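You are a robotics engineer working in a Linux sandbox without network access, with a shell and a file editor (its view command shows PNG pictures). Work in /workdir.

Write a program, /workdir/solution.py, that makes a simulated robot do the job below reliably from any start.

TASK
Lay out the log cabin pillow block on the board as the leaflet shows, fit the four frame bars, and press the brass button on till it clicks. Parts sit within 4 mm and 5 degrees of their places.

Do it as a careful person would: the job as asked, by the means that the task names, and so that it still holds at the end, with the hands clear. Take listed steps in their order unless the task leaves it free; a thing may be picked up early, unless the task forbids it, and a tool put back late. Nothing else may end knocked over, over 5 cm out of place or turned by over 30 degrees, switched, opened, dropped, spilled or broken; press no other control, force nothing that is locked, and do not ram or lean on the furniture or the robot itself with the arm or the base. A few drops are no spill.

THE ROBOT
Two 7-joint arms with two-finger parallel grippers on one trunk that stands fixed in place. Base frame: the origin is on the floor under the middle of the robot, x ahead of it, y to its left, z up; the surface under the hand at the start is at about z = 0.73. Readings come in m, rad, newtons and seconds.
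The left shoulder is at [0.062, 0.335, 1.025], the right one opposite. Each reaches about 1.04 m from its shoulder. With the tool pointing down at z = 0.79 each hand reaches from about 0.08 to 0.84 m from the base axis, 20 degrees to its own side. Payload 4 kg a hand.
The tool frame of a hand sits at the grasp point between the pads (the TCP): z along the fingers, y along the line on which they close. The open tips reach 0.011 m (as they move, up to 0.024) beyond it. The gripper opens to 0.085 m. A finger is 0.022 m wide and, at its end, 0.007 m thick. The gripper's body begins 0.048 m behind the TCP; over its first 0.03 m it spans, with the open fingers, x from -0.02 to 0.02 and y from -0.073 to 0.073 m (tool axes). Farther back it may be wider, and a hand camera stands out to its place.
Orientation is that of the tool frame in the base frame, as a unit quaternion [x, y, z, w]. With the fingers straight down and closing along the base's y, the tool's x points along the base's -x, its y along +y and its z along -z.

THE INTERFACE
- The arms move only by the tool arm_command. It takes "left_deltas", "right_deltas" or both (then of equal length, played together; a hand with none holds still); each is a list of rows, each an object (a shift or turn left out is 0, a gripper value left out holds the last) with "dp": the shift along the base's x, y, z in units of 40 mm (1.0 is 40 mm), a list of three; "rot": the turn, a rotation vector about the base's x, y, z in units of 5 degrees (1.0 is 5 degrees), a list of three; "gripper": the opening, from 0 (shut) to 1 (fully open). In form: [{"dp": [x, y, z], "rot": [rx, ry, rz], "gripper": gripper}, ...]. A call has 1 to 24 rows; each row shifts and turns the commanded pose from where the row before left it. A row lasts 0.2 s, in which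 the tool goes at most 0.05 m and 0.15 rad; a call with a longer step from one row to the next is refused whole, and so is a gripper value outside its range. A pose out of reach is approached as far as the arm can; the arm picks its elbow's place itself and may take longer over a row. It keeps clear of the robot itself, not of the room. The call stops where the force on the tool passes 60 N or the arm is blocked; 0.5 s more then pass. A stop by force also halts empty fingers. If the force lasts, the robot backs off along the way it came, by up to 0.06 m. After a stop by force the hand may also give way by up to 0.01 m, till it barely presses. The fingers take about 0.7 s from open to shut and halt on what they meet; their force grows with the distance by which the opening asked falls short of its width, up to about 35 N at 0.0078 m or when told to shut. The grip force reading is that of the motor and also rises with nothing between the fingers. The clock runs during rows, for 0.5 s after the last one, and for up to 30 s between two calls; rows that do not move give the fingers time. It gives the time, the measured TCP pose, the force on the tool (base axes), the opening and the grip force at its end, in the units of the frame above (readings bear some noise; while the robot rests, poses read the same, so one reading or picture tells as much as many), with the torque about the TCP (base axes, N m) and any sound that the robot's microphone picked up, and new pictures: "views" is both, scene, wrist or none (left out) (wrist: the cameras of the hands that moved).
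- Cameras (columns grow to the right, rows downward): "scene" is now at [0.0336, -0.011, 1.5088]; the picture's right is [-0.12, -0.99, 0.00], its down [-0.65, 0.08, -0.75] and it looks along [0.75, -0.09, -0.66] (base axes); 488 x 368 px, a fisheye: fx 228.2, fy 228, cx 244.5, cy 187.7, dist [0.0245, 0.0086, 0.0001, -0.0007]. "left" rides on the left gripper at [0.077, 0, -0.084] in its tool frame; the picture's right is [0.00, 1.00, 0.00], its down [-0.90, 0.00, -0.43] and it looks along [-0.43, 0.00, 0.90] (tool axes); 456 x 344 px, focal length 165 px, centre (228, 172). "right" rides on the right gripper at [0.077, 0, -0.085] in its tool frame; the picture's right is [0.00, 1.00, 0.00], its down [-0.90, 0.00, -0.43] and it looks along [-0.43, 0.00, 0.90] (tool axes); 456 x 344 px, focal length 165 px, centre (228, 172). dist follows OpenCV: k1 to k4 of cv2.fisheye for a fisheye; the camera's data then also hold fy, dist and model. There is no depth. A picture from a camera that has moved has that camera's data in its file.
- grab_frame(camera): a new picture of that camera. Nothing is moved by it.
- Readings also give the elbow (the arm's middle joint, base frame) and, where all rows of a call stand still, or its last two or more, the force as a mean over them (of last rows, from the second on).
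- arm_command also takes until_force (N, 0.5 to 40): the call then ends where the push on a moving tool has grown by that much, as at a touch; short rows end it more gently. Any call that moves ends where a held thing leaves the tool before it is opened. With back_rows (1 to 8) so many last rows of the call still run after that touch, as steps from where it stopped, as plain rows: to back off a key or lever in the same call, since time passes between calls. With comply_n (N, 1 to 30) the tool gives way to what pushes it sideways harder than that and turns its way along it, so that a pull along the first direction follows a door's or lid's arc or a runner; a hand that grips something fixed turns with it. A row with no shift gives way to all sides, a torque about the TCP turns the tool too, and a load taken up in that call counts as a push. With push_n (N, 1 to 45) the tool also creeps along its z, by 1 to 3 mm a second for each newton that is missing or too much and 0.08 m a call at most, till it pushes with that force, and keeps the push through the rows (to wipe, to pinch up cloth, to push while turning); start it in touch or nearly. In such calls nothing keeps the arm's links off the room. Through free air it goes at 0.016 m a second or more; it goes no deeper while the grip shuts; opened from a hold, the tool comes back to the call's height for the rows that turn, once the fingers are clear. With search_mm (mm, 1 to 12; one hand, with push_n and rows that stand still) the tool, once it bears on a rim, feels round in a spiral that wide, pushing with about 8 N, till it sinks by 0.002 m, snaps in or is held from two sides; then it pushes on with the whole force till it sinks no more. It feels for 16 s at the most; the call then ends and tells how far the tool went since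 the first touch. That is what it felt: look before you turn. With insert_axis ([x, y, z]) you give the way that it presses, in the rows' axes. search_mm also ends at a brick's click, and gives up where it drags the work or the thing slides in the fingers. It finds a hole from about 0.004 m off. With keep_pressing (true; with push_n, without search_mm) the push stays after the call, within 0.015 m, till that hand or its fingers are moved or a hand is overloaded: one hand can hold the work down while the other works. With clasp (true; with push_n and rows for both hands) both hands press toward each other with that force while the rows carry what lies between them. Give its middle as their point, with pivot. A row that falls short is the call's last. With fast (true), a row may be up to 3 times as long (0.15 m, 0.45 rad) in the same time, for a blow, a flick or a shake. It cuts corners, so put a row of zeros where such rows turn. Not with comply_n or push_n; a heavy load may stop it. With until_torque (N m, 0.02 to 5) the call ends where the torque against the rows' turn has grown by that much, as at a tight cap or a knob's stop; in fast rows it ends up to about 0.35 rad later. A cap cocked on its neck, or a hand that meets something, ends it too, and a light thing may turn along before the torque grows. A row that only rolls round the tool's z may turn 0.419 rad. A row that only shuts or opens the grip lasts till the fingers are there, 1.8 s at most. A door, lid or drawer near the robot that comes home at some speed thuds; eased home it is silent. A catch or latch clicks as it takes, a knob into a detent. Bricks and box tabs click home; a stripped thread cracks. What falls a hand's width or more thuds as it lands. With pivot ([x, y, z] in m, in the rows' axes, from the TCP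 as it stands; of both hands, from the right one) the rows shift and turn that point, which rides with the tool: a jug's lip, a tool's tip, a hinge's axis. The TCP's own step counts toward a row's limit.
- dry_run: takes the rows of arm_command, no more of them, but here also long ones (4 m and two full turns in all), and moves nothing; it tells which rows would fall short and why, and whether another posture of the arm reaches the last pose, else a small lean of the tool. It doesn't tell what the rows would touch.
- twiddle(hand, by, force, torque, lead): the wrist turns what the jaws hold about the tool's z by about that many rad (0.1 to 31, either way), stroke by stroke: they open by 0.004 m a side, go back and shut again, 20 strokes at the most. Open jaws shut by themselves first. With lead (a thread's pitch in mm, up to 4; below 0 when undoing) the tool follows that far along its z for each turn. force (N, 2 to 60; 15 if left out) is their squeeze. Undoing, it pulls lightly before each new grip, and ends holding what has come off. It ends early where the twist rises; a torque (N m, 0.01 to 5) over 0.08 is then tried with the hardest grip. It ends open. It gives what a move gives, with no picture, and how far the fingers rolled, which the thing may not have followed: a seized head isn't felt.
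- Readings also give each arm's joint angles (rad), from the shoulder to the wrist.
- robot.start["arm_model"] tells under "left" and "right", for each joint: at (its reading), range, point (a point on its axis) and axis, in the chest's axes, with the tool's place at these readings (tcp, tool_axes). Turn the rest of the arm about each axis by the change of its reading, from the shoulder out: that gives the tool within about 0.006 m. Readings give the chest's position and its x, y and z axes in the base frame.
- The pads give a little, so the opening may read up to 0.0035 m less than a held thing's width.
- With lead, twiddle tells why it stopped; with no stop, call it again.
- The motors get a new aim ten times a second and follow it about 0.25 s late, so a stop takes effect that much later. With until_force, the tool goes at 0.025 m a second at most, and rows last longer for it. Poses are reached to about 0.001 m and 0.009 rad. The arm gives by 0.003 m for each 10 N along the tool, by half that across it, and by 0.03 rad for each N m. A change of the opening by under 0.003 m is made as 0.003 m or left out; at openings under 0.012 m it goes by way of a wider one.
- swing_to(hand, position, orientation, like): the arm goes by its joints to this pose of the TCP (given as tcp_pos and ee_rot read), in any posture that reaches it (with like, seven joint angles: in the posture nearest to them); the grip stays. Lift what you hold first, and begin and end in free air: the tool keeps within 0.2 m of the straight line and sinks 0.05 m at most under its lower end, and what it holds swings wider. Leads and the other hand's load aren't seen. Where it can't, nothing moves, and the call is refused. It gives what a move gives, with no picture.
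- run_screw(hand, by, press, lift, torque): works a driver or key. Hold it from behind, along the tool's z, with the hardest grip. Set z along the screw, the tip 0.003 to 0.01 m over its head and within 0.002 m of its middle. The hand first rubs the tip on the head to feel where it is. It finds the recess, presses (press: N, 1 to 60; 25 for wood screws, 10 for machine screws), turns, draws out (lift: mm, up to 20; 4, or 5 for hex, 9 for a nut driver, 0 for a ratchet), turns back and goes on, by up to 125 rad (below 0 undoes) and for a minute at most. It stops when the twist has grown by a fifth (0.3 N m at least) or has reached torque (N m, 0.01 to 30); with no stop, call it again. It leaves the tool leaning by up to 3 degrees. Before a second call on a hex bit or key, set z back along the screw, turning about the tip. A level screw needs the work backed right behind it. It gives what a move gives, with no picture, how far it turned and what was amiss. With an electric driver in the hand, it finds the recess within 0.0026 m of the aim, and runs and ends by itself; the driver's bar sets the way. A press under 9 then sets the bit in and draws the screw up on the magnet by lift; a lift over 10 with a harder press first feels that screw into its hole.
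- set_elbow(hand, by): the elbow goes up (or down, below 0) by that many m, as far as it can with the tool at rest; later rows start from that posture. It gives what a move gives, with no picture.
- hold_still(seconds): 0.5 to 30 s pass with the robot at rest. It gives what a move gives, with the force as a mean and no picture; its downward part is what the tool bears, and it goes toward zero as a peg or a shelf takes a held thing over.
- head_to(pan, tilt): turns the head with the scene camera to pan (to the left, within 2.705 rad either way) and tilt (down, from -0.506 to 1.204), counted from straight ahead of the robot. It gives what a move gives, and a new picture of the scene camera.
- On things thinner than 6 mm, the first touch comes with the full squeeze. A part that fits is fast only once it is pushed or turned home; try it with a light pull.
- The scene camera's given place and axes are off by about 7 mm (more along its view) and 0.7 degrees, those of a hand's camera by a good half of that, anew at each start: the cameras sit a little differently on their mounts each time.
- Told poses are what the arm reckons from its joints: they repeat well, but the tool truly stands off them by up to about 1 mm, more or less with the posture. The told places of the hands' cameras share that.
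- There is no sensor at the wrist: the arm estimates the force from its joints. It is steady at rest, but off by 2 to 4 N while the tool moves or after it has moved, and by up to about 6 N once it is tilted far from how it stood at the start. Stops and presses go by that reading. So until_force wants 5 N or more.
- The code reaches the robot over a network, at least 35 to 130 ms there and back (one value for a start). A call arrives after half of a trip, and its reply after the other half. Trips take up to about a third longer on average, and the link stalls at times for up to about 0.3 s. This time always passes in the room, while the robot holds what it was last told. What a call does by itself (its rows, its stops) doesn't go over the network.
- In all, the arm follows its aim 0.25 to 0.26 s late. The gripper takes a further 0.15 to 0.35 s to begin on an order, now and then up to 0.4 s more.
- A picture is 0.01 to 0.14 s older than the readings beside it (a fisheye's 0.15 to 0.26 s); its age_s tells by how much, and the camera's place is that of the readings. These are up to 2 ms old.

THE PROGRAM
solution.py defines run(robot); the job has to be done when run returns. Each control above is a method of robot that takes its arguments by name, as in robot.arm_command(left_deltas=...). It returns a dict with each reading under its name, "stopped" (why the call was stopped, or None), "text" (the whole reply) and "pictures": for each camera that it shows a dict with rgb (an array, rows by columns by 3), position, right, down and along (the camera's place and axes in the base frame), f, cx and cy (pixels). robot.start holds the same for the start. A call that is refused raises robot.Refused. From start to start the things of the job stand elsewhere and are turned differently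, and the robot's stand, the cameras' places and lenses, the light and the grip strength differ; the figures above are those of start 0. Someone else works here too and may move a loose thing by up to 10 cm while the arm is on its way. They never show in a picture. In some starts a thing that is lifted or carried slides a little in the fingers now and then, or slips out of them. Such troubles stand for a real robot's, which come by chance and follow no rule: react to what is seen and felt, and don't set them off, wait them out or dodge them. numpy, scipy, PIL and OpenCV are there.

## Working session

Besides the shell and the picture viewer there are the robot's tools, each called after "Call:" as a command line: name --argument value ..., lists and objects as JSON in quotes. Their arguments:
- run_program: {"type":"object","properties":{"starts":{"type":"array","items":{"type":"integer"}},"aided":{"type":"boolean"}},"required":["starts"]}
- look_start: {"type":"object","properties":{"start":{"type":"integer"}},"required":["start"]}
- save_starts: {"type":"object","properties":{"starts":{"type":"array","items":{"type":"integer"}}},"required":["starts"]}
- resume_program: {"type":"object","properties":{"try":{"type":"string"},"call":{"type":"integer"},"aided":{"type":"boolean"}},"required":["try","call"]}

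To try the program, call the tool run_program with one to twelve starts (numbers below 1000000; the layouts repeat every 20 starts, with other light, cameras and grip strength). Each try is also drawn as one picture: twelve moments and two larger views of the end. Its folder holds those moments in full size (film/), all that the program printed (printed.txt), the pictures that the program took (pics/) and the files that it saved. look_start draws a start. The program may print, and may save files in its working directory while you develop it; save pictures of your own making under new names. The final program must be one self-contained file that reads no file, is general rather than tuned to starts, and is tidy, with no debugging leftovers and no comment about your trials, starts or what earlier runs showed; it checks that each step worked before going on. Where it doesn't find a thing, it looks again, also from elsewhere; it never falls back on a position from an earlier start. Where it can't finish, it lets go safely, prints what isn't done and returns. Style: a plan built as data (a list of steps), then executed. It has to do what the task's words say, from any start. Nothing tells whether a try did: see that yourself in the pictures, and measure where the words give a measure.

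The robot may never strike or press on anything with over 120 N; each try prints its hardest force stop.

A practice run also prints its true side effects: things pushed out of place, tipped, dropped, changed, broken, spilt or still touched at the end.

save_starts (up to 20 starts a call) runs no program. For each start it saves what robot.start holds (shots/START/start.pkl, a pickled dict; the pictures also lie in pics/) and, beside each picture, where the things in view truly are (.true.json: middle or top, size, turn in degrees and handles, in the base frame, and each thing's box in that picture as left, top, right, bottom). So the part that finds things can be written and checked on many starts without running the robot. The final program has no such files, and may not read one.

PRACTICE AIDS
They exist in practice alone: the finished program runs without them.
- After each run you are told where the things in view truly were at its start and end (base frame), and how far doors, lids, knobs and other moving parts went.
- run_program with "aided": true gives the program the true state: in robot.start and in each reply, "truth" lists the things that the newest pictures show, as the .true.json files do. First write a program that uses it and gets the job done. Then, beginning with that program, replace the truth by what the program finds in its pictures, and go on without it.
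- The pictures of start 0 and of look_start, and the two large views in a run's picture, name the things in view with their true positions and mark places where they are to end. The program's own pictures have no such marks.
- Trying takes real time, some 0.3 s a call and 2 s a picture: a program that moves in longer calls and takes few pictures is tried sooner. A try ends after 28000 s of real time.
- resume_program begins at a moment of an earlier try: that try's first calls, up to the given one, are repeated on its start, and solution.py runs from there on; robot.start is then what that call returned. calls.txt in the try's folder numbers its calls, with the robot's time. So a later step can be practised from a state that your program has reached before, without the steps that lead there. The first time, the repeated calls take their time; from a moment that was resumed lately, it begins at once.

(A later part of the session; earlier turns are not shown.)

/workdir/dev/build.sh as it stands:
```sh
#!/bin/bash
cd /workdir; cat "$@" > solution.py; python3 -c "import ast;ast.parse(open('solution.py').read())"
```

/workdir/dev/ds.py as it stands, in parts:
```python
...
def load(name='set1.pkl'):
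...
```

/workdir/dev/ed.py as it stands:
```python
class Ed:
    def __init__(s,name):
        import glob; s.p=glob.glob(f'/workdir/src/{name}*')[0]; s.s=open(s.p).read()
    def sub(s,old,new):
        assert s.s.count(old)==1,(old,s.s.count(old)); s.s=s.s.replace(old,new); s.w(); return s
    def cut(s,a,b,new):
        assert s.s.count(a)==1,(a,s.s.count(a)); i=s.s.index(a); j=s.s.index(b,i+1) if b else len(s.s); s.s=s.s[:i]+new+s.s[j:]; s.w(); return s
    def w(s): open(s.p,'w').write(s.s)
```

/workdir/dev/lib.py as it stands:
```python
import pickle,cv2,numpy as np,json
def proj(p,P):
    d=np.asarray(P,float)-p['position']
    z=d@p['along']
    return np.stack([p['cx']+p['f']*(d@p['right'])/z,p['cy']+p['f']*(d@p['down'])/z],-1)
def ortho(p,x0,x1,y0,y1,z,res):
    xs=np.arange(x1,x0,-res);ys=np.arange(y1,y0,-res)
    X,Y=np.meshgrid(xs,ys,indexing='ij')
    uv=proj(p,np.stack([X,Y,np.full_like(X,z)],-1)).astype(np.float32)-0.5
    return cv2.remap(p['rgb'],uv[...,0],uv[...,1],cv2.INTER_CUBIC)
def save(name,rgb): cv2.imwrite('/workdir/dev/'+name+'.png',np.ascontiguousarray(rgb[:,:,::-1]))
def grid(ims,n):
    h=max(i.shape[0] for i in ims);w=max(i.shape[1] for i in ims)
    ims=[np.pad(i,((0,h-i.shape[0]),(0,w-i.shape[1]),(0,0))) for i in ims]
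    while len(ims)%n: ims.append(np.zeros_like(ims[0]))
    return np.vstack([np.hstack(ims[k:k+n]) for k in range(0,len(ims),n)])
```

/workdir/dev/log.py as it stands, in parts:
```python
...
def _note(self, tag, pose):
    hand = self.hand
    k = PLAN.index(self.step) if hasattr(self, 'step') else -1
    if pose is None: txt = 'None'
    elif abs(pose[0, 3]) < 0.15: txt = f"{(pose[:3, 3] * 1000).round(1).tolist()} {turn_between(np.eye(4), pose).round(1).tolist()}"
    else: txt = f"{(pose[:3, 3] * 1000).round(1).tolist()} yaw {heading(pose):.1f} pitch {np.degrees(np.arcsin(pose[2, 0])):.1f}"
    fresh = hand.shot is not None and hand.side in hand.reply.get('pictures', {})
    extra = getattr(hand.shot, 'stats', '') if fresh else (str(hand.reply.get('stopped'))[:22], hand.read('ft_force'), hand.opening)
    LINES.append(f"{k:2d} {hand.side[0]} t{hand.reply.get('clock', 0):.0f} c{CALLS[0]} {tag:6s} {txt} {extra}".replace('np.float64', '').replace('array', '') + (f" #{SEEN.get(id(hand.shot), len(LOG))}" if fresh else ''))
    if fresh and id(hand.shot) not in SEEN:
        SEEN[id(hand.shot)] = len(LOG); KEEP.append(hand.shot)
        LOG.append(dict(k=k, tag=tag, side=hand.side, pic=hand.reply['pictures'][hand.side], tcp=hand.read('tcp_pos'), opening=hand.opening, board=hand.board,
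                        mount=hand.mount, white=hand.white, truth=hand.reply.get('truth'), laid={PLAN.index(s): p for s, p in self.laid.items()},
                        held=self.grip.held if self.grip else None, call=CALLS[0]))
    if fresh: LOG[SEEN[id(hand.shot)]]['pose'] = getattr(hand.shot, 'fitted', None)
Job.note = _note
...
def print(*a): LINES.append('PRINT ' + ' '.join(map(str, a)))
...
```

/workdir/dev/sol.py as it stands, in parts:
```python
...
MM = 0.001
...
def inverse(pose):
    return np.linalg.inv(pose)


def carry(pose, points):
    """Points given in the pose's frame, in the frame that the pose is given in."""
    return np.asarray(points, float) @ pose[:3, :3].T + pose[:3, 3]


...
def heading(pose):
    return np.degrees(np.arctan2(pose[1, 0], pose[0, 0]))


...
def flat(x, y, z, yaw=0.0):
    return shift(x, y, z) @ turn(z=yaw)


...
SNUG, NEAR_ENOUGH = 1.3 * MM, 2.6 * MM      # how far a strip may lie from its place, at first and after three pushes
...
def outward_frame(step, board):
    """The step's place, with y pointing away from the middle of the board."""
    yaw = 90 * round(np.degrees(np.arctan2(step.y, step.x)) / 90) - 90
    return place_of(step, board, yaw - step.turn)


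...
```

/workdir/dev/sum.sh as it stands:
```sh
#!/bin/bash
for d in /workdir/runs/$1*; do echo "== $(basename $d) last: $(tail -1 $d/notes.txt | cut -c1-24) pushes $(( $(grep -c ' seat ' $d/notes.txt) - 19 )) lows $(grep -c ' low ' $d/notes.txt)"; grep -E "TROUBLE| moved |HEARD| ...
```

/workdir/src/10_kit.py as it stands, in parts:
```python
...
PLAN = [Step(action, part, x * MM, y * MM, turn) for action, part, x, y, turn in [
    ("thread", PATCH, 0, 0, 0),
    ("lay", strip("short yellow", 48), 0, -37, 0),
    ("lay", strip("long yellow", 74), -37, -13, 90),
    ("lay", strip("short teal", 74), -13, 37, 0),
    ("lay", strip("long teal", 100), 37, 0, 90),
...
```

Call:
run_program --starts '[6,7,9]' --aided true

```text
start 6: the program ran to its end; ended at 1058 s after 452 calls; force stops 0; side effects: none; picture: runs/019_start6/film.png
truly, at the start (base frame, m): patchwork board middle [0.529, 0.057, 0.748], turned -88.0 degrees; middle patch middle [0.437, -0.159, 0.745], turned -159.0 degrees; short calico strip middle [0.575, 0.246, 0.745], turned -89.0 degrees; long calico strip middle [0.417, 0.435, 0.745], turned -89.0 degrees; short calico strip middle [0.41, -0.27, 0.745], turned -90.0 degrees; long calico strip middle [0.566, -0.174, 0.745], turned -90.0 degrees; short calico strip middle [0.471, 0.272, 0.745], turned -89.0 degrees; long calico strip middle [0.469, 0.411, 0.745], turned -89.0 degrees; short calico strip middle [0.566, -0.313, 0.745], turned -90.0 degrees; long calico strip middle [0.462, -0.3, 0.745], turned -90.0 degrees; short calico strip middle [0.419, 0.297, 0.745], turned -89.0 degrees; long calico strip middle [0.574, 0.386, 0.745], turned -89.0 degrees; short calico strip middle [0.514, -0.28, 0.745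], turned -90.0 degrees; long calico strip middle [0.522, 0.348, 0.745], turned -89.0 degrees; frame bar middle [0.626, 0.349, 0.746], turned -89.0 degrees; frame bar middle [0.641, -0.245, 0.746], turned -81.0 degrees
truly, at the end (base frame, m): patchwork board middle [0.527, 0.057, 0.748], turned -88.0 degrees; middle patch middle [0.527, 0.057, 0.75], turned -177.0 degrees; short calico strip middle [0.529, 0.021, 0.75], turned 3.0 degrees; long calico strip middle [0.491, 0.043, 0.75], turned -87.0 degrees; short calico strip middle [0.513, 0.093, 0.75], turned -178.0 degrees; long calico strip middle [0.564, 0.058, 0.75], turned -87.0 degrees; short calico strip middle [0.53, -0.006, 0.75], turned 2.0 degrees; long calico strip middle [0.465, 0.041, 0.75], turned -88.0 degrees; short calico strip middle [0.511, 0.119, 0.75], turned -178.0 degrees; long calico strip middle [0.59, 0.059, 0.75], turned -87.0 degrees; short calico strip middle [0.531, -0.033, 0.75], turned 2.0 degrees; long calico strip middle [0.439, 0.04, 0.75], turned -88.0 degrees; short calico strip middle [0.511, 0.145, 0.75], turned -177.0 degrees; long calico strip middle [0.616, 0.06, 0.75], turned -88.0 degrees; frame bar middle [0.639, 0.072, 0.751], turned -88.0 degrees; frame bar middle [0.542, -0.055, 0.751], turned -178.0 degrees
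['PRINT All done.'] troubles 2 moved 0

start 7: the program ran to its end; ended at 944 s after 418 calls; force stops 0; side effects: none; picture: runs/019_start7/film.png
truly, at the start (base frame, m): patchwork board middle [0.492, 0.055, 0.748], turned -91.0 degrees; middle patch middle [0.451, -0.137, 0.745], turned -84.0 degrees; short calico strip middle [0.513, 0.244, 0.745], turned -89.0 degrees; long calico strip middle [0.355, 0.433, 0.745], turned -89.0 degrees; short calico strip middle [0.372, -0.263, 0.745], turned -90.0 degrees; long calico strip middle [0.528, -0.168, 0.745], turned -90.0 degrees; short calico strip middle [0.409, 0.27, 0.745], turned -89.0 degrees; long calico strip middle [0.407, 0.409, 0.745], turned -89.0 degrees; short calico strip middle [0.527, -0.307, 0.745], turned -90.0 degrees; long calico strip middle [0.423, -0.294, 0.745], turned -90.0 degrees; short calico strip middle [0.357, 0.295, 0.745], turned -89.0 degrees; long calico strip middle [0.512, 0.384, 0.745], turned -89.0 degrees; short calico strip middle [0.476, -0.274, 0.745], turned -90.0 degrees; long calico strip middle [0.46, 0.346, 0.745], turned -89.0 degrees; frame bar middle [0.564, 0.348, 0.746], turned -89.0 degrees; frame bar middle [0.717, -0.284, 0.739], turned 97.0 degrees
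truly, at the end (base frame, m): patchwork board middle [0.491, 0.056, 0.748], turned -91.0 degrees; middle patch middle [0.491, 0.056, 0.75], turned -91.0 degrees; short calico strip middle [0.49, 0.019, 0.75], turned -1.0 degrees; long calico strip middle [0.454, 0.043, 0.75], turned -91.0 degrees; short calico strip middle [0.479, 0.093, 0.75], turned 179.0 degrees; long calico strip middle [0.528, 0.055, 0.75], turned -91.0 degrees; short calico strip middle [0.49, -0.007, 0.75], turned -1.0 degrees; long calico strip middle [0.428, 0.043, 0.75], turned -91.0 degrees; short calico strip middle [0.479, 0.119, 0.75], turned 179.0 degrees; long calico strip middle [0.553, 0.056, 0.75], turned -91.0 degrees; short calico strip middle [0.489, -0.033, 0.75], turned 0.0 degrees; long calico strip middle [0.402, 0.044, 0.75], turned -91.0 degrees; short calico strip middle [0.48, 0.145, 0.75], turned 180.0 degrees; long calico strip middle [0.58, 0.055, 0.75], turned -91.0 degrees; frame bar middle [0.379, 0.047, 0.751], turned -91.0 degrees; frame bar middle [0.483, 0.169, 0.751], turned -1.0 degrees
['PRINT All done.'] troubles 1 moved 0

start 9: the program ran to its end; ended at 1317 s after 602 calls; force stops 0; side effects: none; picture: runs/019_start9/film.png
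truly, at the start (base frame, m): patchwork board middle [0.448, 0.052, 0.748], turned -91.0 degrees; middle patch middle [0.32, -0.151, 0.745], turned -93.0 degrees; short calico strip middle [0.465, 0.245, 0.745], turned -87.0 degrees; long calico strip middle [0.299, 0.427, 0.745], turned -87.0 degrees; short calico strip middle [0.305, -0.254, 0.745], turned -94.0 degrees; long calico strip middle [0.466, -0.176, 0.745], turned -93.0 degrees; short calico strip middle [0.36, 0.266, 0.745], turned -87.0 degrees; long calico strip middle [0.352, 0.405, 0.745], turned -87.0 degrees; short calico strip middle [0.46, -0.315, 0.745], turned -93.0 degrees; long calico strip middle [0.356, -0.297, 0.745], turned -93.0 degrees; short calico strip middle [0.306, 0.289, 0.745], turned -87.0 degrees; long calico strip middle [0.457, 0.384, 0.745], turned -87.0 degrees; short calico strip middle [0.409, -0.28, 0.745], turned -93.0 degrees; long calico strip middle [0.407, 0.345, 0.745], turned -87.0 degrees; frame bar middle [0.511, 0.35, 0.746], turned -87.0 degrees; frame bar middle [0.514, -0.255, 0.746], turned -93.0 degrees
truly, at the end (base frame, m): patchwork board middle [0.455, 0.051, 0.748], turned -91.0 degrees; middle patch middle [0.455, 0.051, 0.75], turned -91.0 degrees; short calico strip middle [0.455, 0.015, 0.75], turned -1.0 degrees; long calico strip middle [0.418, 0.04, 0.75], turned -91.0 degrees; short calico strip middle [0.444, 0.089, 0.75], turned 179.0 degrees; long calico strip middle [0.492, 0.051, 0.75], turned -92.0 degrees; short calico strip middle [0.454, -0.011, 0.75], turned -2.0 degrees; long calico strip middle [0.393, 0.041, 0.75], turned -91.0 degrees; short calico strip middle [0.444, 0.115, 0.75], turned 178.0 degrees; long calico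 strip middle [0.518, 0.05, 0.75], turned -91.0 degrees; short calico strip middle [0.454, -0.037, 0.75], turned -1.0 degrees; long calico strip middle [0.367, 0.04, 0.75], turned -91.0 degrees; short calico strip middle [0.443, 0.141, 0.75], turned 179.0 degrees; long calico strip middle [0.544, 0.05, 0.75], turned -91.0 degrees; frame bar middle [0.342, 0.043, 0.751], turned -91.0 degrees; frame bar middle [0.463, -0.062, 0.751], turned 179.0 degrees
['PRINT All done.'] troubles 3 moved 3
```

```bash
cd /workdir; dev/sum.sh 019 150 20; grep -hE "calib|touch|press |STRUCK" runs/019*/notes.txt | cut -c1-170 | sed 's/\[0.0, 0.0, 0.0\]//'; grep -h pushed runs/019*/notes.txt | cut -c1-80
```

```text
== 019_start6 last: PRINT All done. pushes 23 lows 18
   c119 HEARD None STOP stopped in row 11 (left hand): the held thing left the tool; the commanded pose is now the measured one
 6 l t289 c119 TROUBLE the left arm stopped: stopped in row 11 (left hand): the held thing left the tool; the commanded pose is now the measured one #
   c252 DRIFT left [1.9, 2.5, -0.2] [0.0, -0.2, 0.4]
   c372 HEARD None STOP stopped in row 4 (right hand): the held thing left the tool; the commanded pose is now the measured one
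14 r t886 c372 TROUBLE the right arm stopped: stopped in row 4 (right hand): the held thing left the tool; the commanded pose is now the measured one 
== 019_start7 last: PRINT All done. pushes 16 lows 18
   c358 HEARD None STOP stopped in row 4 (left hand): the held thing left the tool; the commanded pose is now the measured one
15 l t815 c358 TROUBLE the left arm stopped: stopped in row 4 (left hand): the held thing left the tool; the commanded pose is now the measured one 
== 019_start9 last: PRINT All done. pushes 37 lows 18
   c99 HEARD None STOP stopped in row 8 (right hand): the held thing left the tool; the commanded pose is now the measured one
 4 r t240 c99 TROUBLE the right arm stopped: stopped in row 8 (right hand): the held thing left the tool; the commanded pose is now the measured one #
 4 r t244 c101 view   #26
 4 r t244 c101 moved  [476.6, -99.5, 744.6] yaw 88.0 pitch 0.0 ((0.29), 0.7) #26
 9 l t973 c447 view   #135
 9 l t973 c447 moved  [450.3, -42.2, 744.8] yaw 177.0 pitch 0.0 ((0.58), 1.0) #135
   c493 HEARD None STOP stopped in row 6 (left hand): the held thing left the tool; the commanded pose is now the measured one
13 l t1092 c493 TROUBLE the left arm stopped: stopped in row 6 (left hand): the held thing left the tool; the commanded pose is now the measured one #
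13 l t1096 c495 view   #156
13 l t1096 c495 moved  [503.9, 357.8, 764.8] yaw 96.0 pitch 0.0 ((0.64), 0.08) #156
   c512 DRIFT right [-0.4, -2.7, -1.3] [0.3, -0.2, 0.1]
   c517 HEARD None STOP stopped in row 4 (right hand): the held thing left the tool; the commanded pose is now the measured one
14 r t1140 c517 TROUBLE the right arm stopped: stopped in row 4 (right hand): the held thing left the tool; the commanded pose is now the measured one
-1 l t32 c12 calib  [528.8, 57.8, 742.0] yaw 2.4 pitch 0.0 [(1.0), (0.99), (1.0), (0.98), (0.98)] #0
-1 r t61 c21 calib  [528.9, 57.1, 742.0] yaw 2.2 pitch 0.0 [(1.0), (1.0), (1.0), (0.99), (1.0)] #1
17 r t1044 c446 touch  [0.0, 0.0, 1.7]  ('stopped in row 8 (righ', [1.3, -0.6, 1.0], 0.0)
17 r t1052 c449 press  [0.0, 0.0, 0.6]  ('None', [-5.9, -6.7, 27.8], 0.0)
-1 l t26 c11 calib  [490.7, 55.1, 742.0] yaw -0.5 pitch 0.0 [(1.0), (0.99), (1.0), (0.98), (0.98)] #0
-1 r t55 c20 calib  [492.4, 55.0, 742.0] yaw -0.8 pitch 0.0 [(1.0), (1.0), (1.0), (0.99), (0.99)] #1
17 r t932 c413 touch  [0.0, 0.0, 1.2]  ('stopped in row 9 (righ', [1.2, 2.0, 2.2], 0.0)
17 r t937 c415 press  [0.0, 0.0, 0.1]  ('None', [-4.1, -2.5, 20.1], 0.0)
-1 l t26 c11 calib  [448.1, 52.2, 742.0] yaw -0.7 pitch 0.0 [(1.0), (0.99), (0.99), (0.98), (0.98)] #0
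-1 r t56 c20 calib  [448.6, 51.1, 742.0] yaw -1.1 pitch 0.0 [(1.0), (1.0), (1.0), (0.99), (1.0)] #1
17 r t1300 c595 touch  [0.0, 0.0, 1.8]  ('stopped in row 8 (righ', [0.4, 0.1, 2.3], 0.0)
17 r t1307 c598 press  [0.0, 0.0, 0.4]  ('None', [-6.0, -5.7, 28.8], 0.0)
 3 l t330 c135 pushed [-1.6, 0.4, 0.2] [0.2, 0.1, 0.1] ('None', [0.4, 0.3, 0.5],
 4 l t366 c150 pushed [0.7, -0.4, 1.2] [-0.2, 0.1, 0.1] ('None', [2.1, 1.0, 1.6]
 3 l t384 c160 pushed [-2.1, 0.2, 0.5] [-0.1, -0.1, 0.1] ('None', [1.3, 0.4, 0.6
 8 r t535 c221 pushed [-2.6, 0.2, 0.5] [0.2, 0.0, 0.1] ('None', [1.2, -0.3, 0.5]
10 l t619 c260 pushed [-1.9, -0.2, 0.2] [0.0, -0.3, -0.1] ('None', [0.4, 0.0, 0.
10 l t634 c269 pushed [-0.8, 1.7, -0.2] [-0.0, 0.2, -0.0] ('None', [0.6, -0.2, -
11 r t685 c294 pushed [1.9, -0.3, 0.9] [0.3, -0.5, 0.1] ('None', [0.0, -0.7, -0.
11 r t700 c303 pushed [-2.2, -0.9, 0.1] [-0.2, -0.0, -0.0] ('None', [1.7, -0.8, 
11 l t778 c334 pushed [-1.6, -0.2, -0.1] [0.0, -0.2, 0.0] ('None', [0.8, 0.6, 0.
 1 l t137 c59 pushed [-1.6, -0.7, 0.2] [0.1, -0.0, -0.2] ('None', [0.0, 0.5, 0.2
 2 l t186 c84 pushed [2.4, -0.1, 0.6] [-0.1, 0.2, 0.1] ('None', [0.0, -0.9, 0.0]
 4 r t266 c122 pushed [-2.2, 0.4, -0.4] [0.2, -0.0, -0.1] ('None', [1.1, 1.3, -0
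 5 l t313 c147 pushed [-1.7, 0.6, 0.1] [0.1, -0.0, 0.1] ('None', [1.3, -0.6, -0.
 9 l t464 c215 pushed [-0.2, 0.7, 0.4] [0.1, -0.2, 0.1] ('None', [-0.2, -2.7, 0.
10 l t514 c240 pushed [-2.0, 0.1, -0.7] [0.2, -0.0, -0.0] ('None', [0.2, 0.6, 0.
11 l t626 c285 pushed [-1.9, -0.2, -0.1] [-0.0, -0.2, 0.1] ('None', [0.8, 0.4, -
12 l t662 c300 pushed [2.0, 0.4, -0.3] [0.2, 0.1, 0.1] ('None', [1.8, -0.4, 1.4]
 2 l t180 c74 pushed [-0.5, 1.6, 0.6] [-0.2, 0.0, -0.2] ('None', [1.4, 1.1, -1.4
 1 r t283 c117 pushed [2.5, 0.2, -0.5] [0.2, -0.0, -0.0] ('None', [-0.7, 1.4, 1.
 2 r t308 c129 pushed [-0.3, -0.8, 0.9] [-0.1, -0.2, -0.0] ('None', [-0.4, 0.5, 
 1 r t327 c140 pushed [1.8, 0.1, 0.4] [-0.3, -0.1, 0.2] ('None', [-1.4, 0.4, 1.2
 3 r t344 c151 pushed [-0.3, -1.4, -0.5] [-0.0, -0.1, 0.1] ('None', [-1.6, 0.5, 
 2 r t363 c162 pushed [0.5, -1.4, 0.3] [0.0, 0.3, 0.2] ('None', [0.5, 0.2, 0.7],
 1 r t380 c171 pushed [3.0, 0.0, -0.2] [-0.1, -0.1, 0.0] ('None', [0.1, 1.5, 0.3
 5 l t476 c214 pushed [-2.0, -0.2, 0.2] [0.1, -0.2, -0.2] ('None', [-0.7, 0.1, -
 6 l t526 c239 pushed [0.1, 1.2, 0.1] [0.3, -0.0, 0.2] ('None', [1.0, 0.1, -1.1]
 7 r t576 c264 pushed [1.7, 0.6, 0.5] [0.3, -0.0, 0.1] ('None', [-0.7, 0.8, 0.8]
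10 l t693 c316 pushed [-2.0, -0.4, -0.1] [0.2, -0.1, 0.0] ('None', [-0.1, -0.1, 
11 r t743 c342 pushed [-0.3, -1.1, -0.0] [-0.1, 0.0, -0.0] ('None', [-0.7, 1.9, 
12 l t792 c367 pushed [0.2, -0.3, 1.3] [-0.3, 0.0, 0.0] ('None', [-1.0, -0.1, 0.
11 l t834 c382 pushed [-2.1, 0.5, 0.4] [-0.1, 0.1, -0.2] ('None', [-0.2, 1.0, 1.
10 l t851 c390 pushed [1.3, 0.5, 0.6] [-0.1, 0.2, 0.2] ('None', [-0.1, 1.9, -1.8
 9 l t865 c396 pushed [-6.2, -0.3, -12.2] [0.0, -0.0, 0.0] ('stopped in row 5 (l
10 l t901 c411 pushed [-0.0, 0.5, 0.0] [0.2, 0.1, -0.1] ('None', [-1.6, 0.8, -1.
 9 l t920 c422 pushed [-0.1, 1.0, 0.9] [0.3, 0.2, -0.1] ('None', [0.2, -0.6, -0.
12 l t938 c432 pushed [0.1, -0.5, 1.4] [-0.2, 0.1, 0.2] ('None', [-0.2, 1.9, -0.
11 l t957 c443 pushed [-1.6, 0.3, 0.1] [0.1, -0.0, 0.1] ('None', [0.8, 0.3, -1.9
 9 l t981 c451 pushed [-7.7, 0.1, -12.2] [-0.1, -0.1, 0.3] ('stopped in row 4 (l
12 l t999 c461 pushed [2.3, 0.5, 0.0] [0.2, 0.1, -0.0] ('None', [-0.4, 1.0, 0.2]
10 l t1028 c474 pushed [-0.6, 0.9, 0.8] [0.2, -0.2, -0.2] ('None', [0.8, 0.0, -0
```

```bash
cd /workdir; grep -E " seat |pushed|TROUBLE" runs/019_start9/notes.txt | sed -n '1,200p' | awk '{ if ($5=="pushed") printf "P "; else if ($5=="TROUBLE") printf "\nTROUBLE\n"; else { gsub(/[\[\],]/,""); printf "%s%s(%s %s %s)%s | ", $1,$2,$6,$7,$11,$NF } }' | fold -w 220
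```

```text
0r(0.3 -0.1 -0.8)#6 | 1l(1.2 -0.6 0.4)#11 | 2l(0.6 1.9 0.7)#16 | P 2l(0.2 -0.9 0.8)#18 | 3r(1.0 -1.0 0.1)#23 | 
TROUBLE
3r(1.1 -1.0 0.1)#30 | 2r(-0.5 -0.6 0.0)#32 | 1r(-1.3 -0.0 -0.6)#34 | P 3r(1.1 -0.9 -0.2)#36 | 2r(-0.3 1.2 -1.4)#38 | P 1r(-3.6 -0.8 2.3)#40 | P 3r(0.6 0.5 2.1)#42 | P 2r(-1.1 1.7 0.6)#44 | P 1r(-1.7 0.5 0.8)#46 | P 3r(0.
5 -1.0 1.0)#48 | 2r(-1.1 0.3 -0.3)#50 | 1r(0.2 0.7 -0.2)#52 | 4r(-1.0 0.4 -0.3)#58 | 5l(1.4 0.5 -0.5)#63 | P 5l(0.1 0.6 -0.3)#65 | 6l(1.0 1.4 -0.5)#70 | P 6l(1.1 -1.2 -0.0)#72 | 7r(1.6 0.6 -0.1)#77 | P 7r(-0.6 0.7 -0.2)#
79 | 8r(-0.2 -0.5 -0.3)#84 | 9l(-0.4 0.0 -0.2)#89 | 10l(1.6 0.6 -0.2)#94 | P 10l(0.3 0.5 -0.1)#96 | 11r(-0.2 0.7 -0.4)#101 | P 11r(-0.8 -1.1 0.3)#103 | 12l(-0.8 1.2 0.2)#108 | P 12l(0.1 -1.5 -0.3)#110 | 12l(0.1 -1.5 -0.3
)#114 | 11l(-1.9 -0.9 0.2)#116 | P 10l(-1.9 1.5 -0.3)#118 | P 9l(2.1 2.2 -0.4)#120 | P 12l(0.2 -1.2 -0.5)#122 | 11l(-1.1 -0.3 -0.2)#124 | 10l(0.6 1.5 -0.1)#126 | P 9l(-0.8 2.3 -0.3)#128 | P 12l(0.0 1.2 -0.2)#130 | P 11l(
-1.5 1.2 -0.2)#132 | P 10l(0.9 1.6 -0.6)#134 | 9l(3.0 -1.1 -0.6)#136 | P 12l(1.5 -1.4 -0.8)#138 | P 11l(-0.2 1.4 -0.2)#140 | 10l(0.6 1.7 -0.6)#142 | P 9l(-0.7 -1.0 -0.5)#144 | 12l(-0.7 1.2 -0.3)#146 | 11l(-0.3 1.3 -0.2)#
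148 | 10l(0.9 -1.2 -0.5)#150 | 9l(-0.7 -1.0 -0.5)#152 | 
TROUBLE
13l(-0.2 0.2 -0.0)#161 | 
TROUBLE
14r(0.7 0.3 0.1)#168 | 15l(-0.2 0.2 0.2)#173 | 16r(-0.5 -0.0 0.0)#178 | 
```

```bash
cd /workdir/dev; cat > s1.py <<'EOF'
from ds import *
import sys,glob,os,re
rows=[]
for d in sorted(sum([glob.glob(f'/workdir/runs/{p}_*') for p in sys.argv[1:]],[])):
    D=pickle.load(open(d+'/data.pkl','rb'));first=set()
    for line in open(d+'/notes.txt'):
        m=re.match(r' ?(\d+) (\w) t\d+ c\d+ seat +\[(.*?)\] \[(.*?)\].*#(\d+)',line)
        if not m: continue
        k=int(m[1]);l=D['log'][int(m[5])];step=PLAN[k]
        if step.part.kind!='strip' or not l['truth']: continue
        b=[t for t in l['truth'] if 'board' in t['name']]
        if not b: continue
        B=flat(*b[0]['centre'][:2],.742,heading(l['board']))
        F=outward_frame(step,B)
        t=min(l['truth'],key=lambda t:np.linalg.norm(t['centre']-F[:3,3])+10*abs(t['size'][0]-step.part.size[0]))
        e=carry(inverse(F),t['centre'])*1000
        if np.abs(e).max()>8: continue
        v=np.array(eval(m[3]))
        rows.append((k,m[2]=='l',v[0],v[1],e[0],e[1],k not in first));first.add(k)
A=np.array(rows,float);print(len(A))
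f=A[:,6]>0
print('first placement true along/out mean,sd',A[f,4:6].mean(0).round(2),A[f,4:6].std(0).round(2),'max',np.abs(A[f,4:6]).max(0).round(1))
E=A[:,2:4]-A[:,4:6];print('meas err',E.mean(0).round(2),E.std(0).round(2))
for k in range(1,13):
    s=A[:,0]==k;print(k,int(s.sum()),'err',E[s].mean(0).round(1),E[s].std(0).round(1),'first true',A[s&f,4:6].mean(0).round(1),A[s&f,4:6].std(0).round(1))
EOF
python3 s1.py 012 014 017 019
```

```text
305
first placement true along/out mean,sd [0.28 0.16] [1.09 0.82] max [5.1 2. ]
meas err [0.17 0.01] [0.6  0.52]
1 21 err [ 0.  -0.1] [0.4 0.4] first true [0.6 0.2] [1.  0.8]
2 30 err [0.2 0.4] [0.5 0.4] first true [0.2 0.3] [0.8 0.9]
3 27 err [ 0.1 -0.1] [0.6 0.5] first true [-0.4  0.1] [1.  0.7]
4 21 err [ 0.2 -0.3] [0.5 0.4] first true [0.2 0.2] [0.8 0.6]
5 22 err [ 0.5 -0.1] [0.4 0.5] first true [-0.2  0. ] [1.1 0.8]
6 21 err [0.  0.2] [0.6 0.5] first true [ 0.6 -0.2] [1.  0.9]
7 31 err [ 0.8 -0. ] [0.6 0.4] first true [0.2 0.1] [0.9 0.6]
8 21 err [-0.  -0.1] [0.6 0.7] first true [0.5 0.2] [1.6 0.9]
9 26 err [ 0.  -0.2] [0.5 0.4] first true [-0.3  0.3] [0.7 0.9]
10 33 err [0.2 0.5] [0.4 0.4] first true [0.8 0.2] [1.  0.9]
11 29 err [ 0.  -0.2] [0.8 0.5] first true [0.6 0.2] [0.9 1. ]
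12 23 err [-0.3 -0.1] [0.4 0.5] first true [0.6 0.4] [1.1 0.8]
```

```bash
cd /workdir/dev; cat > e.py <<'EOF'
from ed import Ed
e=Ed('80')
e.sub('''SNUG, NEAR_ENOUGH = 1.3 * MM, 2.6 * MM      # how far a strip may lie from its place, at first and after three pushes
''','''# How far a strip may lie from its place: next to the frame, inside the block, and after three pushes.
OUTER_SLACK, INNER_SLACK, LAST_SLACK = 1.5 * MM, 2.1 * MM, 2.7 * MM
''')
e.sub('''            slack = SNUG if track.pushes < 3 else NEAR_ENOUGH
''','''            slack = LAST_SLACK if track.pushes >= 3 else OUTER_SLACK if step in outermost_of(PLAN) else INNER_SLACK
''')
e.sub('''@dataclass
class Track:''','''def outermost_of(steps):
    """The strips that hem in all others once these steps are done."""
    return [step for step in steps if step.action == "lay"][-4:]


@dataclass
class Track:''')
e.sub('''[earlier for earlier in before if earlier.action == "lay"][-4:] or before''','''outermost_of(before) or before''')
EOF
python3 e.py; cd ..; dev/build.sh src/[0-9]*.py dev/log.py dev/drop.py; cat src/[0-8]*.py > dev/sol.py
```

```text
(no output)
```

Call:
run_program --starts '[10,11,12,13]' --aided true

```text
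start 10: the program ran to its end; ended at 2314 s after 927 calls; force stops 0; side effects: none; picture: runs/020_start10/film.png
truly, at the start (base frame, m): patchwork board middle [0.615, 0.007, 0.748], turned -93.0 degrees; middle patch middle [0.495, -0.211, 0.745], turned -104.0 degrees; short calico strip middle [0.616, 0.197, 0.745], turned -90.0 degrees; long calico strip middle [0.46, 0.388, 0.745], turned -90.0 degrees; short calico strip middle [0.465, -0.307, 0.745], turned -90.0 degrees; long calico strip middle [0.62, -0.209, 0.745], turned -90.0 degrees; short calico strip middle [0.512, 0.224, 0.745], turned -90.0 degrees; long calico strip middle [0.512, 0.363, 0.745], turned -90.0 degrees; short calico strip middle [0.621, -0.348, 0.745], turned -90.0 degrees; long calico strip middle [0.517, -0.336, 0.745], turned -90.0 degrees; short calico strip middle [0.46, 0.25, 0.745], turned -90.0 degrees; long calico strip middle [0.616, 0.337, 0.745], turned -90.0 degrees; short calico strip middle [0.569, -0.316, 0.745], turned -90.0 degrees; long calico strip middle [0.564, 0.3, 0.745], turned -90.0 degrees; frame bar middle [0.668, 0.3, 0.746], turned -90.0 degrees; frame bar middle [0.672, -0.285, 0.746], turned -90.0 degrees
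truly, at the end (base frame, m): patchwork board middle [0.57, 0.018, 0.748], turned -99.0 degrees; middle patch middle [0.569, 0.017, 0.75], turned -99.0 degrees; short calico strip middle [0.564, -0.019, 0.75], turned -9.0 degrees; long calico strip middle [0.531, 0.009, 0.75], turned -99.0 degrees; short calico strip middle [0.562, 0.056, 0.75], turned 172.0 degrees; long calico strip middle [0.605, 0.011, 0.75], turned -99.0 degrees; short calico strip middle [0.559, -0.046, 0.75], turned -8.0 degrees; long calico strip middle [0.504, 0.011, 0.75], turned -99.0 degrees; short calico strip middle [0.565, 0.082, 0.75], turned 173.0 degrees; long calico strip middle [0.631, 0.006, 0.75], turned -99.0 degrees; short calico strip middle [0.554, -0.072, 0.75], turned -8.0 degrees; long calico strip middle [0.478, 0.017, 0.75], turned -99.0 degrees; short calico strip middle [0.571, -0.203, 0.748], turned -115.0 degrees; long calico strip middle [0.563, 0.304, 0.745], turned -91.0 degrees; frame bar middle [0.666, 0.303, 0.746], turned -91.0 degrees; frame bar middle [0.672, -0.285, 0.746], turned -90.0 degrees
['PRINT Not done: short blue strip, long blue strip, short white strip, long white strip, short green strip, long green strip, frame bar, frame bar, frame bar, frame bar, brass button'] troubles 18 moved 22

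start 11: the program did not end by itself; ended at 1134 s after 492 calls; force stops 1, the hardest at 63 N; side effects: none; picture: runs/020_start11/film.png
truly, at the start (base frame, m): patchwork board middle [0.46, 0.05, 0.748], turned -90.0 degrees; middle patch middle [0.322, -0.141, 0.745], turned -91.0 degrees; short calico strip middle [0.469, 0.236, 0.745], turned -91.0 degrees; long calico strip middle [0.316, 0.43, 0.745], turned -91.0 degrees; short calico strip middle [0.312, -0.256, 0.745], turned -91.0 degrees; long calico strip middle [0.469, -0.163, 0.745], turned -91.0 degrees; short calico strip middle [0.365, 0.265, 0.745], turned -91.0 degrees; long calico strip middle [0.368, 0.404, 0.745], turned -91.0 degrees; short calico strip middle [0.467, -0.302, 0.745], turned -91.0 degrees; long calico strip middle [0.363, -0.287, 0.745], turned -91.0 degrees; short calico strip middle [0.314, 0.292, 0.745], turned -91.0 degrees; long calico strip middle [0.471, 0.376, 0.745], turned -91.0 degrees; short calico strip middle [0.415, -0.268, 0.745], turned -91.0 degrees; long calico strip middle [0.428, 0.314, 0.745], turned 88.0 degrees; frame bar middle [0.523, 0.338, 0.746], turned -91.0 degrees; frame bar middle [0.52, -0.239, 0.746], turned -91.0 degrees
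truly, at the end (base frame, m): patchwork board middle [0.475, 0.067, 0.748], turned -91.0 degrees; middle patch middle [0.475, 0.068, 0.75], turned -91.0 degrees; short calico strip middle [0.475, 0.031, 0.75], turned -1.0 degrees; long calico strip middle [0.438, 0.056, 0.75], turned -91.0 degrees; short calico strip middle [0.462, 0.105, 0.75], turned 179.0 degrees; long calico strip middle [0.512, 0.068, 0.75], turned -91.0 degrees; short calico strip middle [0.474, 0.005, 0.75], turned -1.0 degrees; long calico strip middle [0.412, 0.056, 0.75], turned -90.0 degrees; short calico strip middle [0.463, 0.131, 0.75], turned 180.0 degrees; long calico strip middle [0.538, 0.067, 0.75], turned -91.0 degrees; short calico strip middle [0.475, -0.021, 0.75], turned -1.0 degrees; long calico strip middle [0.386, 0.055, 0.75], turned -90.0 degrees; short calico strip middle [0.463, 0.157, 0.75], turned 180.0 degrees; long calico strip middle [0.565, 0.066, 0.75], turned 90.0 degrees; frame bar middle [0.523, 0.338, 0.746], turned -91.0 degrees; frame bar middle [0.52, -0.239, 0.746], turned -91.0 degrees

start 12: the simulator could not run this start; take another

start 13: the program ran to its end; ended at 1849 s after 661 calls; force stops 0; side effects: none; picture: runs/020_start13/film.png
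truly, at the start (base frame, m): patchwork board middle [0.347, 0.098, 0.748], turned -92.0 degrees; middle patch middle [0.269, -0.105, 0.745], turned -90.0 degrees; short calico strip middle [0.423, 0.294, 0.745], turned -87.0 degrees; long calico strip middle [0.259, 0.477, 0.745], turned -87.0 degrees; short calico strip middle [0.26, -0.22, 0.745], turned -90.0 degrees; long calico strip middle [0.416, -0.124, 0.745], turned -90.0 degrees; short calico strip middle [0.318, 0.316, 0.745], turned -87.0 degrees; long calico strip middle [0.312, 0.455, 0.745], turned -87.0 degrees; short calico strip middle [0.416, -0.263, 0.745], turned -90.0 degrees; long calico strip middle [0.312, -0.25, 0.745], turned -90.0 degrees; short calico strip middle [0.265, 0.339, 0.745], turned -87.0 degrees; long calico strip middle [0.417, 0.433, 0.745], turned -87.0 degrees; short calico strip middle [0.364, -0.23, 0.745], turned -90.0 degrees; long calico strip middle [0.366, 0.394, 0.745], turned -87.0 degrees; frame bar middle [0.47, 0.399, 0.746], turned -87.0 degrees; frame bar middle [0.468, -0.2, 0.746], turned -90.0 degrees
truly, at the end (base frame, m): patchwork board middle [0.347, 0.095, 0.748], turned -92.0 degrees; middle patch middle [0.347, 0.094, 0.75], turned -90.0 degrees; short calico strip middle [0.345, 0.057, 0.75], turned -1.0 degrees; long calico strip middle [0.309, 0.081, 0.75], turned -91.0 degrees; short calico strip middle [0.335, 0.131, 0.75], turned 180.0 degrees; long calico strip middle [0.384, 0.094, 0.75], turned -91.0 degrees; short calico strip middle [0.347, 0.03, 0.75], turned -1.0 degrees; long calico strip middle [0.306, 0.454, 0.745], turned -82.0 degrees; short calico strip middle [0.416, -0.263, 0.745], turned -90.0 degrees; long calico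 strip middle [0.312, -0.25, 0.745], turned -90.0 degrees; short calico strip middle [0.265, 0.339, 0.745], turned -87.0 degrees; long calico strip middle [0.417, 0.433, 0.745], turned -87.0 degrees; short calico strip middle [0.364, -0.23, 0.745], turned -90.0 degrees; long calico strip middle [0.366, 0.394, 0.745], turned -87.0 degrees; frame bar middle [0.47, 0.399, 0.746], turned -87.0 degrees; frame bar middle [0.468, -0.2, 0.746], turned -90.0 degrees
['PRINT Not done: long pink strip, short blue strip, long blue strip, short white strip, long white strip, short green strip, long green strip, frame bar, frame bar, frame bar, frame bar, brass button'] troubles 16 moved 3
```

```bash
cd /workdir; ls runs/020*; tail -5 runs/020_start11/calls.txt | cut -c1-300; cat runs/020_start11/printed.txt | tail -5; for s in 10 13; do echo == $s; grep -E "TROUBLE|STRUCK|drag" runs/020_start$s/notes.txt | sed -e 's/None (.*) #/#/; s/None \[.*\] #/#/; s/None (.*//' | cut -c1-120; done
```

```text
runs/020_start10:
calls.txt
data.pkl
film
film.png
notes.txt
pics
printed.txt
solution.py

runs/020_start11:
calls.txt
film
film.png
pics
printed.txt
solution.py

runs/020_start12:
pics
printed.txt
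solution.py

runs/020_start13:
calls.txt
data.pkl
film
film.png
notes.txt
pics
printed.txt
solution.py
488 1120.9 s arm_command
489 1123.9 s arm_command
490 1126.9 s arm_command
491 1131.1 s arm_command
492 1133.9 s arm_command
== 10
 0 r t110 c41 TROUBLE the board has been moved #6
 2 l t205 c85 TROUBLE INJECTED at 0.68 
 6 l t400 c171 TROUBLE INJECTED at 0.10 
11 r t621 c274 TROUBLE INJECTED at 0.33 
10 r t637 c281 TROUBLE the fingers missed the long white strip 
 9 r t728 c326 TROUBLE the fingers missed the short white strip 
10 r t896 c396 TROUBLE the fingers missed the long white strip 
 9 r t912 c404 TROUBLE the fingers missed the short white strip 
10 r t1037 c463 drag   [-16.6, 1.5, -0.0] [0.0, 0.0, 0.0] ('None', [2.6, -2.3, 6.0], 0.0)
10 r t1037 c463 TROUBLE the long white strip lay where the fingers couldn't take it 
10 r t1201 c509 TROUBLE the fingers missed the long white strip 
10 r t1294 c538 TROUBLE the fingers missed the long white strip 
10 r t1378 c573 drag   [28.0, -0.1, 0.0] [0.0, 0.0, 0.0] ('None', [-4.5, -1.0, 5.0], 0.0)
10 r t1378 c573 TROUBLE the long white strip lay where the fingers couldn't take it 
10 r t1556 c606 TROUBLE the fingers missed the long white strip 
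 9 l t1663 c652 drag   [0.6, -18.0, -0.0] [0.0, 0.0, 0.0] ('None', [-0.8, 3.0, 6.3], 0.0)
 9 l t1663 c652 TROUBLE the short white strip lay where the fingers couldn't take it 
 9 l t1740 c684 TROUBLE the fingers missed the short white strip 
10 l t2018 c801 TROUBLE the fingers missed the long white strip 
10 l t2090 c829 drag   [-17.8, 2.5, -0.0] [0.0, 0.0, 0.0] ('None', [5.3, -0.3, 6.3], 0.0)
10 l t2090 c829 TROUBLE the long white strip lay where the fingers couldn't take it 
 9 l t2271 c910 TROUBLE the fingers missed the short white strip 
== 13
 1 l t135 c53 TROUBLE INJECTED at 0.70 
 1 l t146 c58 TROUBLE the fingers met something beside the short yellow strip 
 3 r t270 c115 TROUBLE INJECTED at 0.50 
 4 r t368 c157 TROUBLE INJECTED at 0.72 
 6 l t554 c231 TROUBLE the long pink strip doesn't go down beside the block 
 6 l t703 c281 TROUBLE the long pink strip doesn't go down beside the block 
 6 l t946 c375 TROUBLE the long pink strip doesn't go down beside the block 
 6 l t1021 c401 TROUBLE the long pink strip doesn't go down beside the block 
 6 l t1095 c427 TROUBLE the long pink strip doesn't go down beside the block 
 6 l t1170 c453 TROUBLE the long pink strip doesn't go down beside the block 
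 6 l t1250 c479 TROUBLE the long pink strip doesn't go down beside the block 
 6 l t1330 c505 TROUBLE the long pink strip doesn't go down beside the block 
 6 l t1409 c531 TROUBLE the long pink strip doesn't go down beside the block 
 6 l t1489 c557 TROUBLE the long pink strip doesn't go down beside the block 
 6 l t1618 c583 TROUBLE the long pink strip doesn't go down beside the block 
 6 l t1697 c609 TROUBLE the long pink strip doesn't go down beside the block 
```

```bash
cd /workdir; free -g | head -2; sed -i 's/SEEN.get(id(hand.shot), len(LOG))/getattr(hand.shot, "idx", len(LOG))/; s/if fresh and id(hand.shot) not in SEEN:/if fresh and not hasattr(hand.shot, "idx"):/; s/SEEN\[id(hand.shot)\] = len(LOG); KEEP.append(hand.shot)/hand.shot.idx = len(LOG)/; s/LOG\[SEEN\[id(hand.shot)\]\]/LOG[hand.shot.idx]/' dev/log.py; grep -n -A32 "INJECTED at 0.33" runs/020_start10/notes.txt | tail -31 | cut -c1-175; echo; grep -n -B12 -m1 "doesn't go down" runs/020_start13/notes.txt | cut -c1-175
```

```text
               total        used        free      shared  buff/cache   available
Mem:               3           0           3           0           0           3
212-11 r t626 c276 loose  [570.7, -203.0, 746.8] yaw 65.1 pitch 1.5 [((0.48), (0.39), 12), ((0.89), (0.64), 3), (0.95, (0.62), 2)] #83
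213-11 r t626 c276 found  [570.7, -203.3, 745.0] yaw 65.0 pitch 0.0 ((0.9), 0.96) #83
214-10 r t630 c277 view   [497.6, 6.4, 757.1] yaw 89.0 pitch -7.0 ((0.82), 1.0) #84
215-10 r t632 c278 loose  [495.6, 6.2, 753.8] yaw 87.5 pitch -3.8 [((0.69), (0.86), 4), ((0.53), (0.64), 11), (1.0, (1.01), 20)] #85
216-10 r t632 c278 found  [495.6, 6.2, 753.8] yaw 87.5 pitch -3.8 [((0.69), (0.86), 4), ((0.53), (0.64), 11), (1.0, (1.01), 20)] #85
217-10 r t632 c278 board  [-1.5, 1.6, 0.0] [0.0, -0.0, 0.2] ((0.76), (570.0)) #85
218-10 r t632 c278 seat   [-0.3, -0.2, 3.8] [-0.3, 3.8, 0.3] ((0.76), (570.0)) #85
219-10 r t632 c278 crowd 0.03 [53.4, -0.0, 23.6] [-180.0, -0.0, -0.0] ((0.76), (570.0)) #85
220-10 r t637 c281 shut   [0.6, -0.2, -1.3] [0.2, -0.1, 0.0] ('None', [-1.1, 0.5, 3.3], 0.0)
221-PRINT long white strip: the fingers missed the long white strip
222-10 r t637 c281 TROUBLE the fingers missed the long white strip None ('None', [-1.1, 0.5, 3.3], 0.0)
223- 9 r t643 c283 view   [555.9, -73.9, 735.8] yaw -1.8 pitch 0.4 ((0.69), 0.98) #86
224- 9 r t646 c284 loose  [565.4, -71.2, 747.9] yaw -2.1 pitch -1.0 [((0.7), (1.01), 1), ((0.69), (1.02), 7), (1.0, (1.27), 13)] #87
225- 9 r t646 c284 found  [566.2, -71.2, 750.0] yaw -2.1 pitch -0.0 ((0.73), 1.0) #87
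226- 9 r t646 c284 board  [4.6, 1.6, 0.0] [0.0, 0.0, 0.3] ((0.55), (382.0)) #87
227- 9 r t646 c284 seat   [19.5, -0.2, -0.0] [-0.0, -0.0, 0.3] ((0.55), (382.0)) #87
228- 9 r t658 c292 pushed [-2.3, -0.4, -0.2] [0.1, -0.1, 0.3] ('None', [-0.6, -1.1, 1.1], 0.0)
229- 8 r t664 c294 view   None ((0.51), 0.18) #88
230- 8 r t664 c294 moved  [674.1, 20.9, 745.0] yaw 96.0 pitch 0.0 ((0.51), 0.18) #88
231- 8 r t666 c295 view   [672.1, 23.1, 749.8] yaw 92.7 pitch -3.3 ((1.0), 1.0) #89
232- 8 r t669 c296 loose  [672.3, 22.7, 749.8] yaw 93.6 pitch -1.1 [((1.0), (0.82), 1), ((1.0), (0.83), 2), (0.99, (0.87), 8)] #90
233- 8 r t669 c296 found  [672.0, 22.4, 750.0] yaw 93.7 pitch -0.0 ((1.0), 1.0) #90
234- 8 r t669 c296 board  None ((0.29), (119.0)) #90
235- 8 r t673 c297 board  [11.9, 7.5, 0.0] [0.0, -0.0, 0.9] ((0.58), (252.0)) #91
236- 7 r t678 c298 view   [590.3, 90.3, 747.7] yaw -0.5 pitch -1.5 ((0.88), 1.0) #92
237- 7 r t680 c299 loose  [590.1, 90.3, 750.4] yaw -1.0 pitch -0.2 [((1.0), (0.8), 1), ((0.38), (0.9), 1), (0.95, (0.96), 5)] #93
238- 7 r t680 c299 found  [590.0, 90.3, 750.0] yaw -1.0 pitch -0.0 ((1.0), 1.0) #93
239- 7 r t680 c299 board  [-0.1, -0.4, 0.0] [0.0, 0.0, -0.1] ((0.45), (216.0)) #93
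240- 7 r t680 c299 seat   [-0.5, 3.7, 0.0] [-0.0, 0.0, 0.6] ((0.45), (216.0)) #93
241- 7 r t690 c307 pushed [0.0, -0.8, -0.2] [0.0, 0.1, 0.3] ('None', [-0.8, 1.2, 1.2], 0.0)
242-10 r t697 c309 view   None ((0.78), 0.42) #94

188- 5 l t525 c221 found  [345.0, 36.5, 749.8] yaw -2.3 pitch -0.0 ((0.98), 0.98) #74
189- 5 l t525 c221 board  [-0.2, 0.3, 0.0] [0.0, -0.0, -0.0] ((0.83), (326.0)) #74
190- 5 l t525 c221 seat   [-1.0, -1.0, -0.0] [-0.0, -0.0, -0.3] ((0.83), (326.0)) #74
191- 6 l t536 c223 view   [310.8, 454.6, 744.4] yaw 92.4 pitch 2.0 ((1.0), 0.97) #75
192- 6 l t539 c224 loose  [310.9, 454.9, 744.8] yaw 92.9 pitch -0.1 [((1.0), (0.87), 0), ((1.0), (0.87), 0), (0.98, (0.89), 5)] #76
193- 6 l t539 c224 found  [310.9, 454.9, 744.8] yaw 92.9 pitch -0.0 ((1.0), 0.97) #76
194- 6 l t539 c224 crowd 0.00 [0.0, -0.0, 23.6] [-180.0, -0.0, -0.0] ((1.0), 0.97) #76
195- 6 l t543 c227 shut   [-0.6, -0.7, 0.3] [0.1, 0.1, 0.1] ('None', [0.2, 0.0, 0.0], 0.0256)
196- 6 l t551 c229 held   [1.3, -0.2, -0.1] [0.0, 1.4, 0.1] ((0.89), 0.71) #77
197- 6 l t551 c229 board  [1.3, -0.1, 0.0] [-0.0, -0.0, 0.0] ((0.81), (136.0)) #77
198-   c230 DRIFT left [1.3, 2.5, 14.2] [-0.4, 0.1, 0.0]
199- 6 l t554 c231 low    [-1.3, -1.7, 15.3] [-0.1, -0.9, 0.0] ('None', [0.4, 1.1, -1.2], 0.0256)
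200:PRINT long pink strip: the long pink strip doesn't go down beside the block
```

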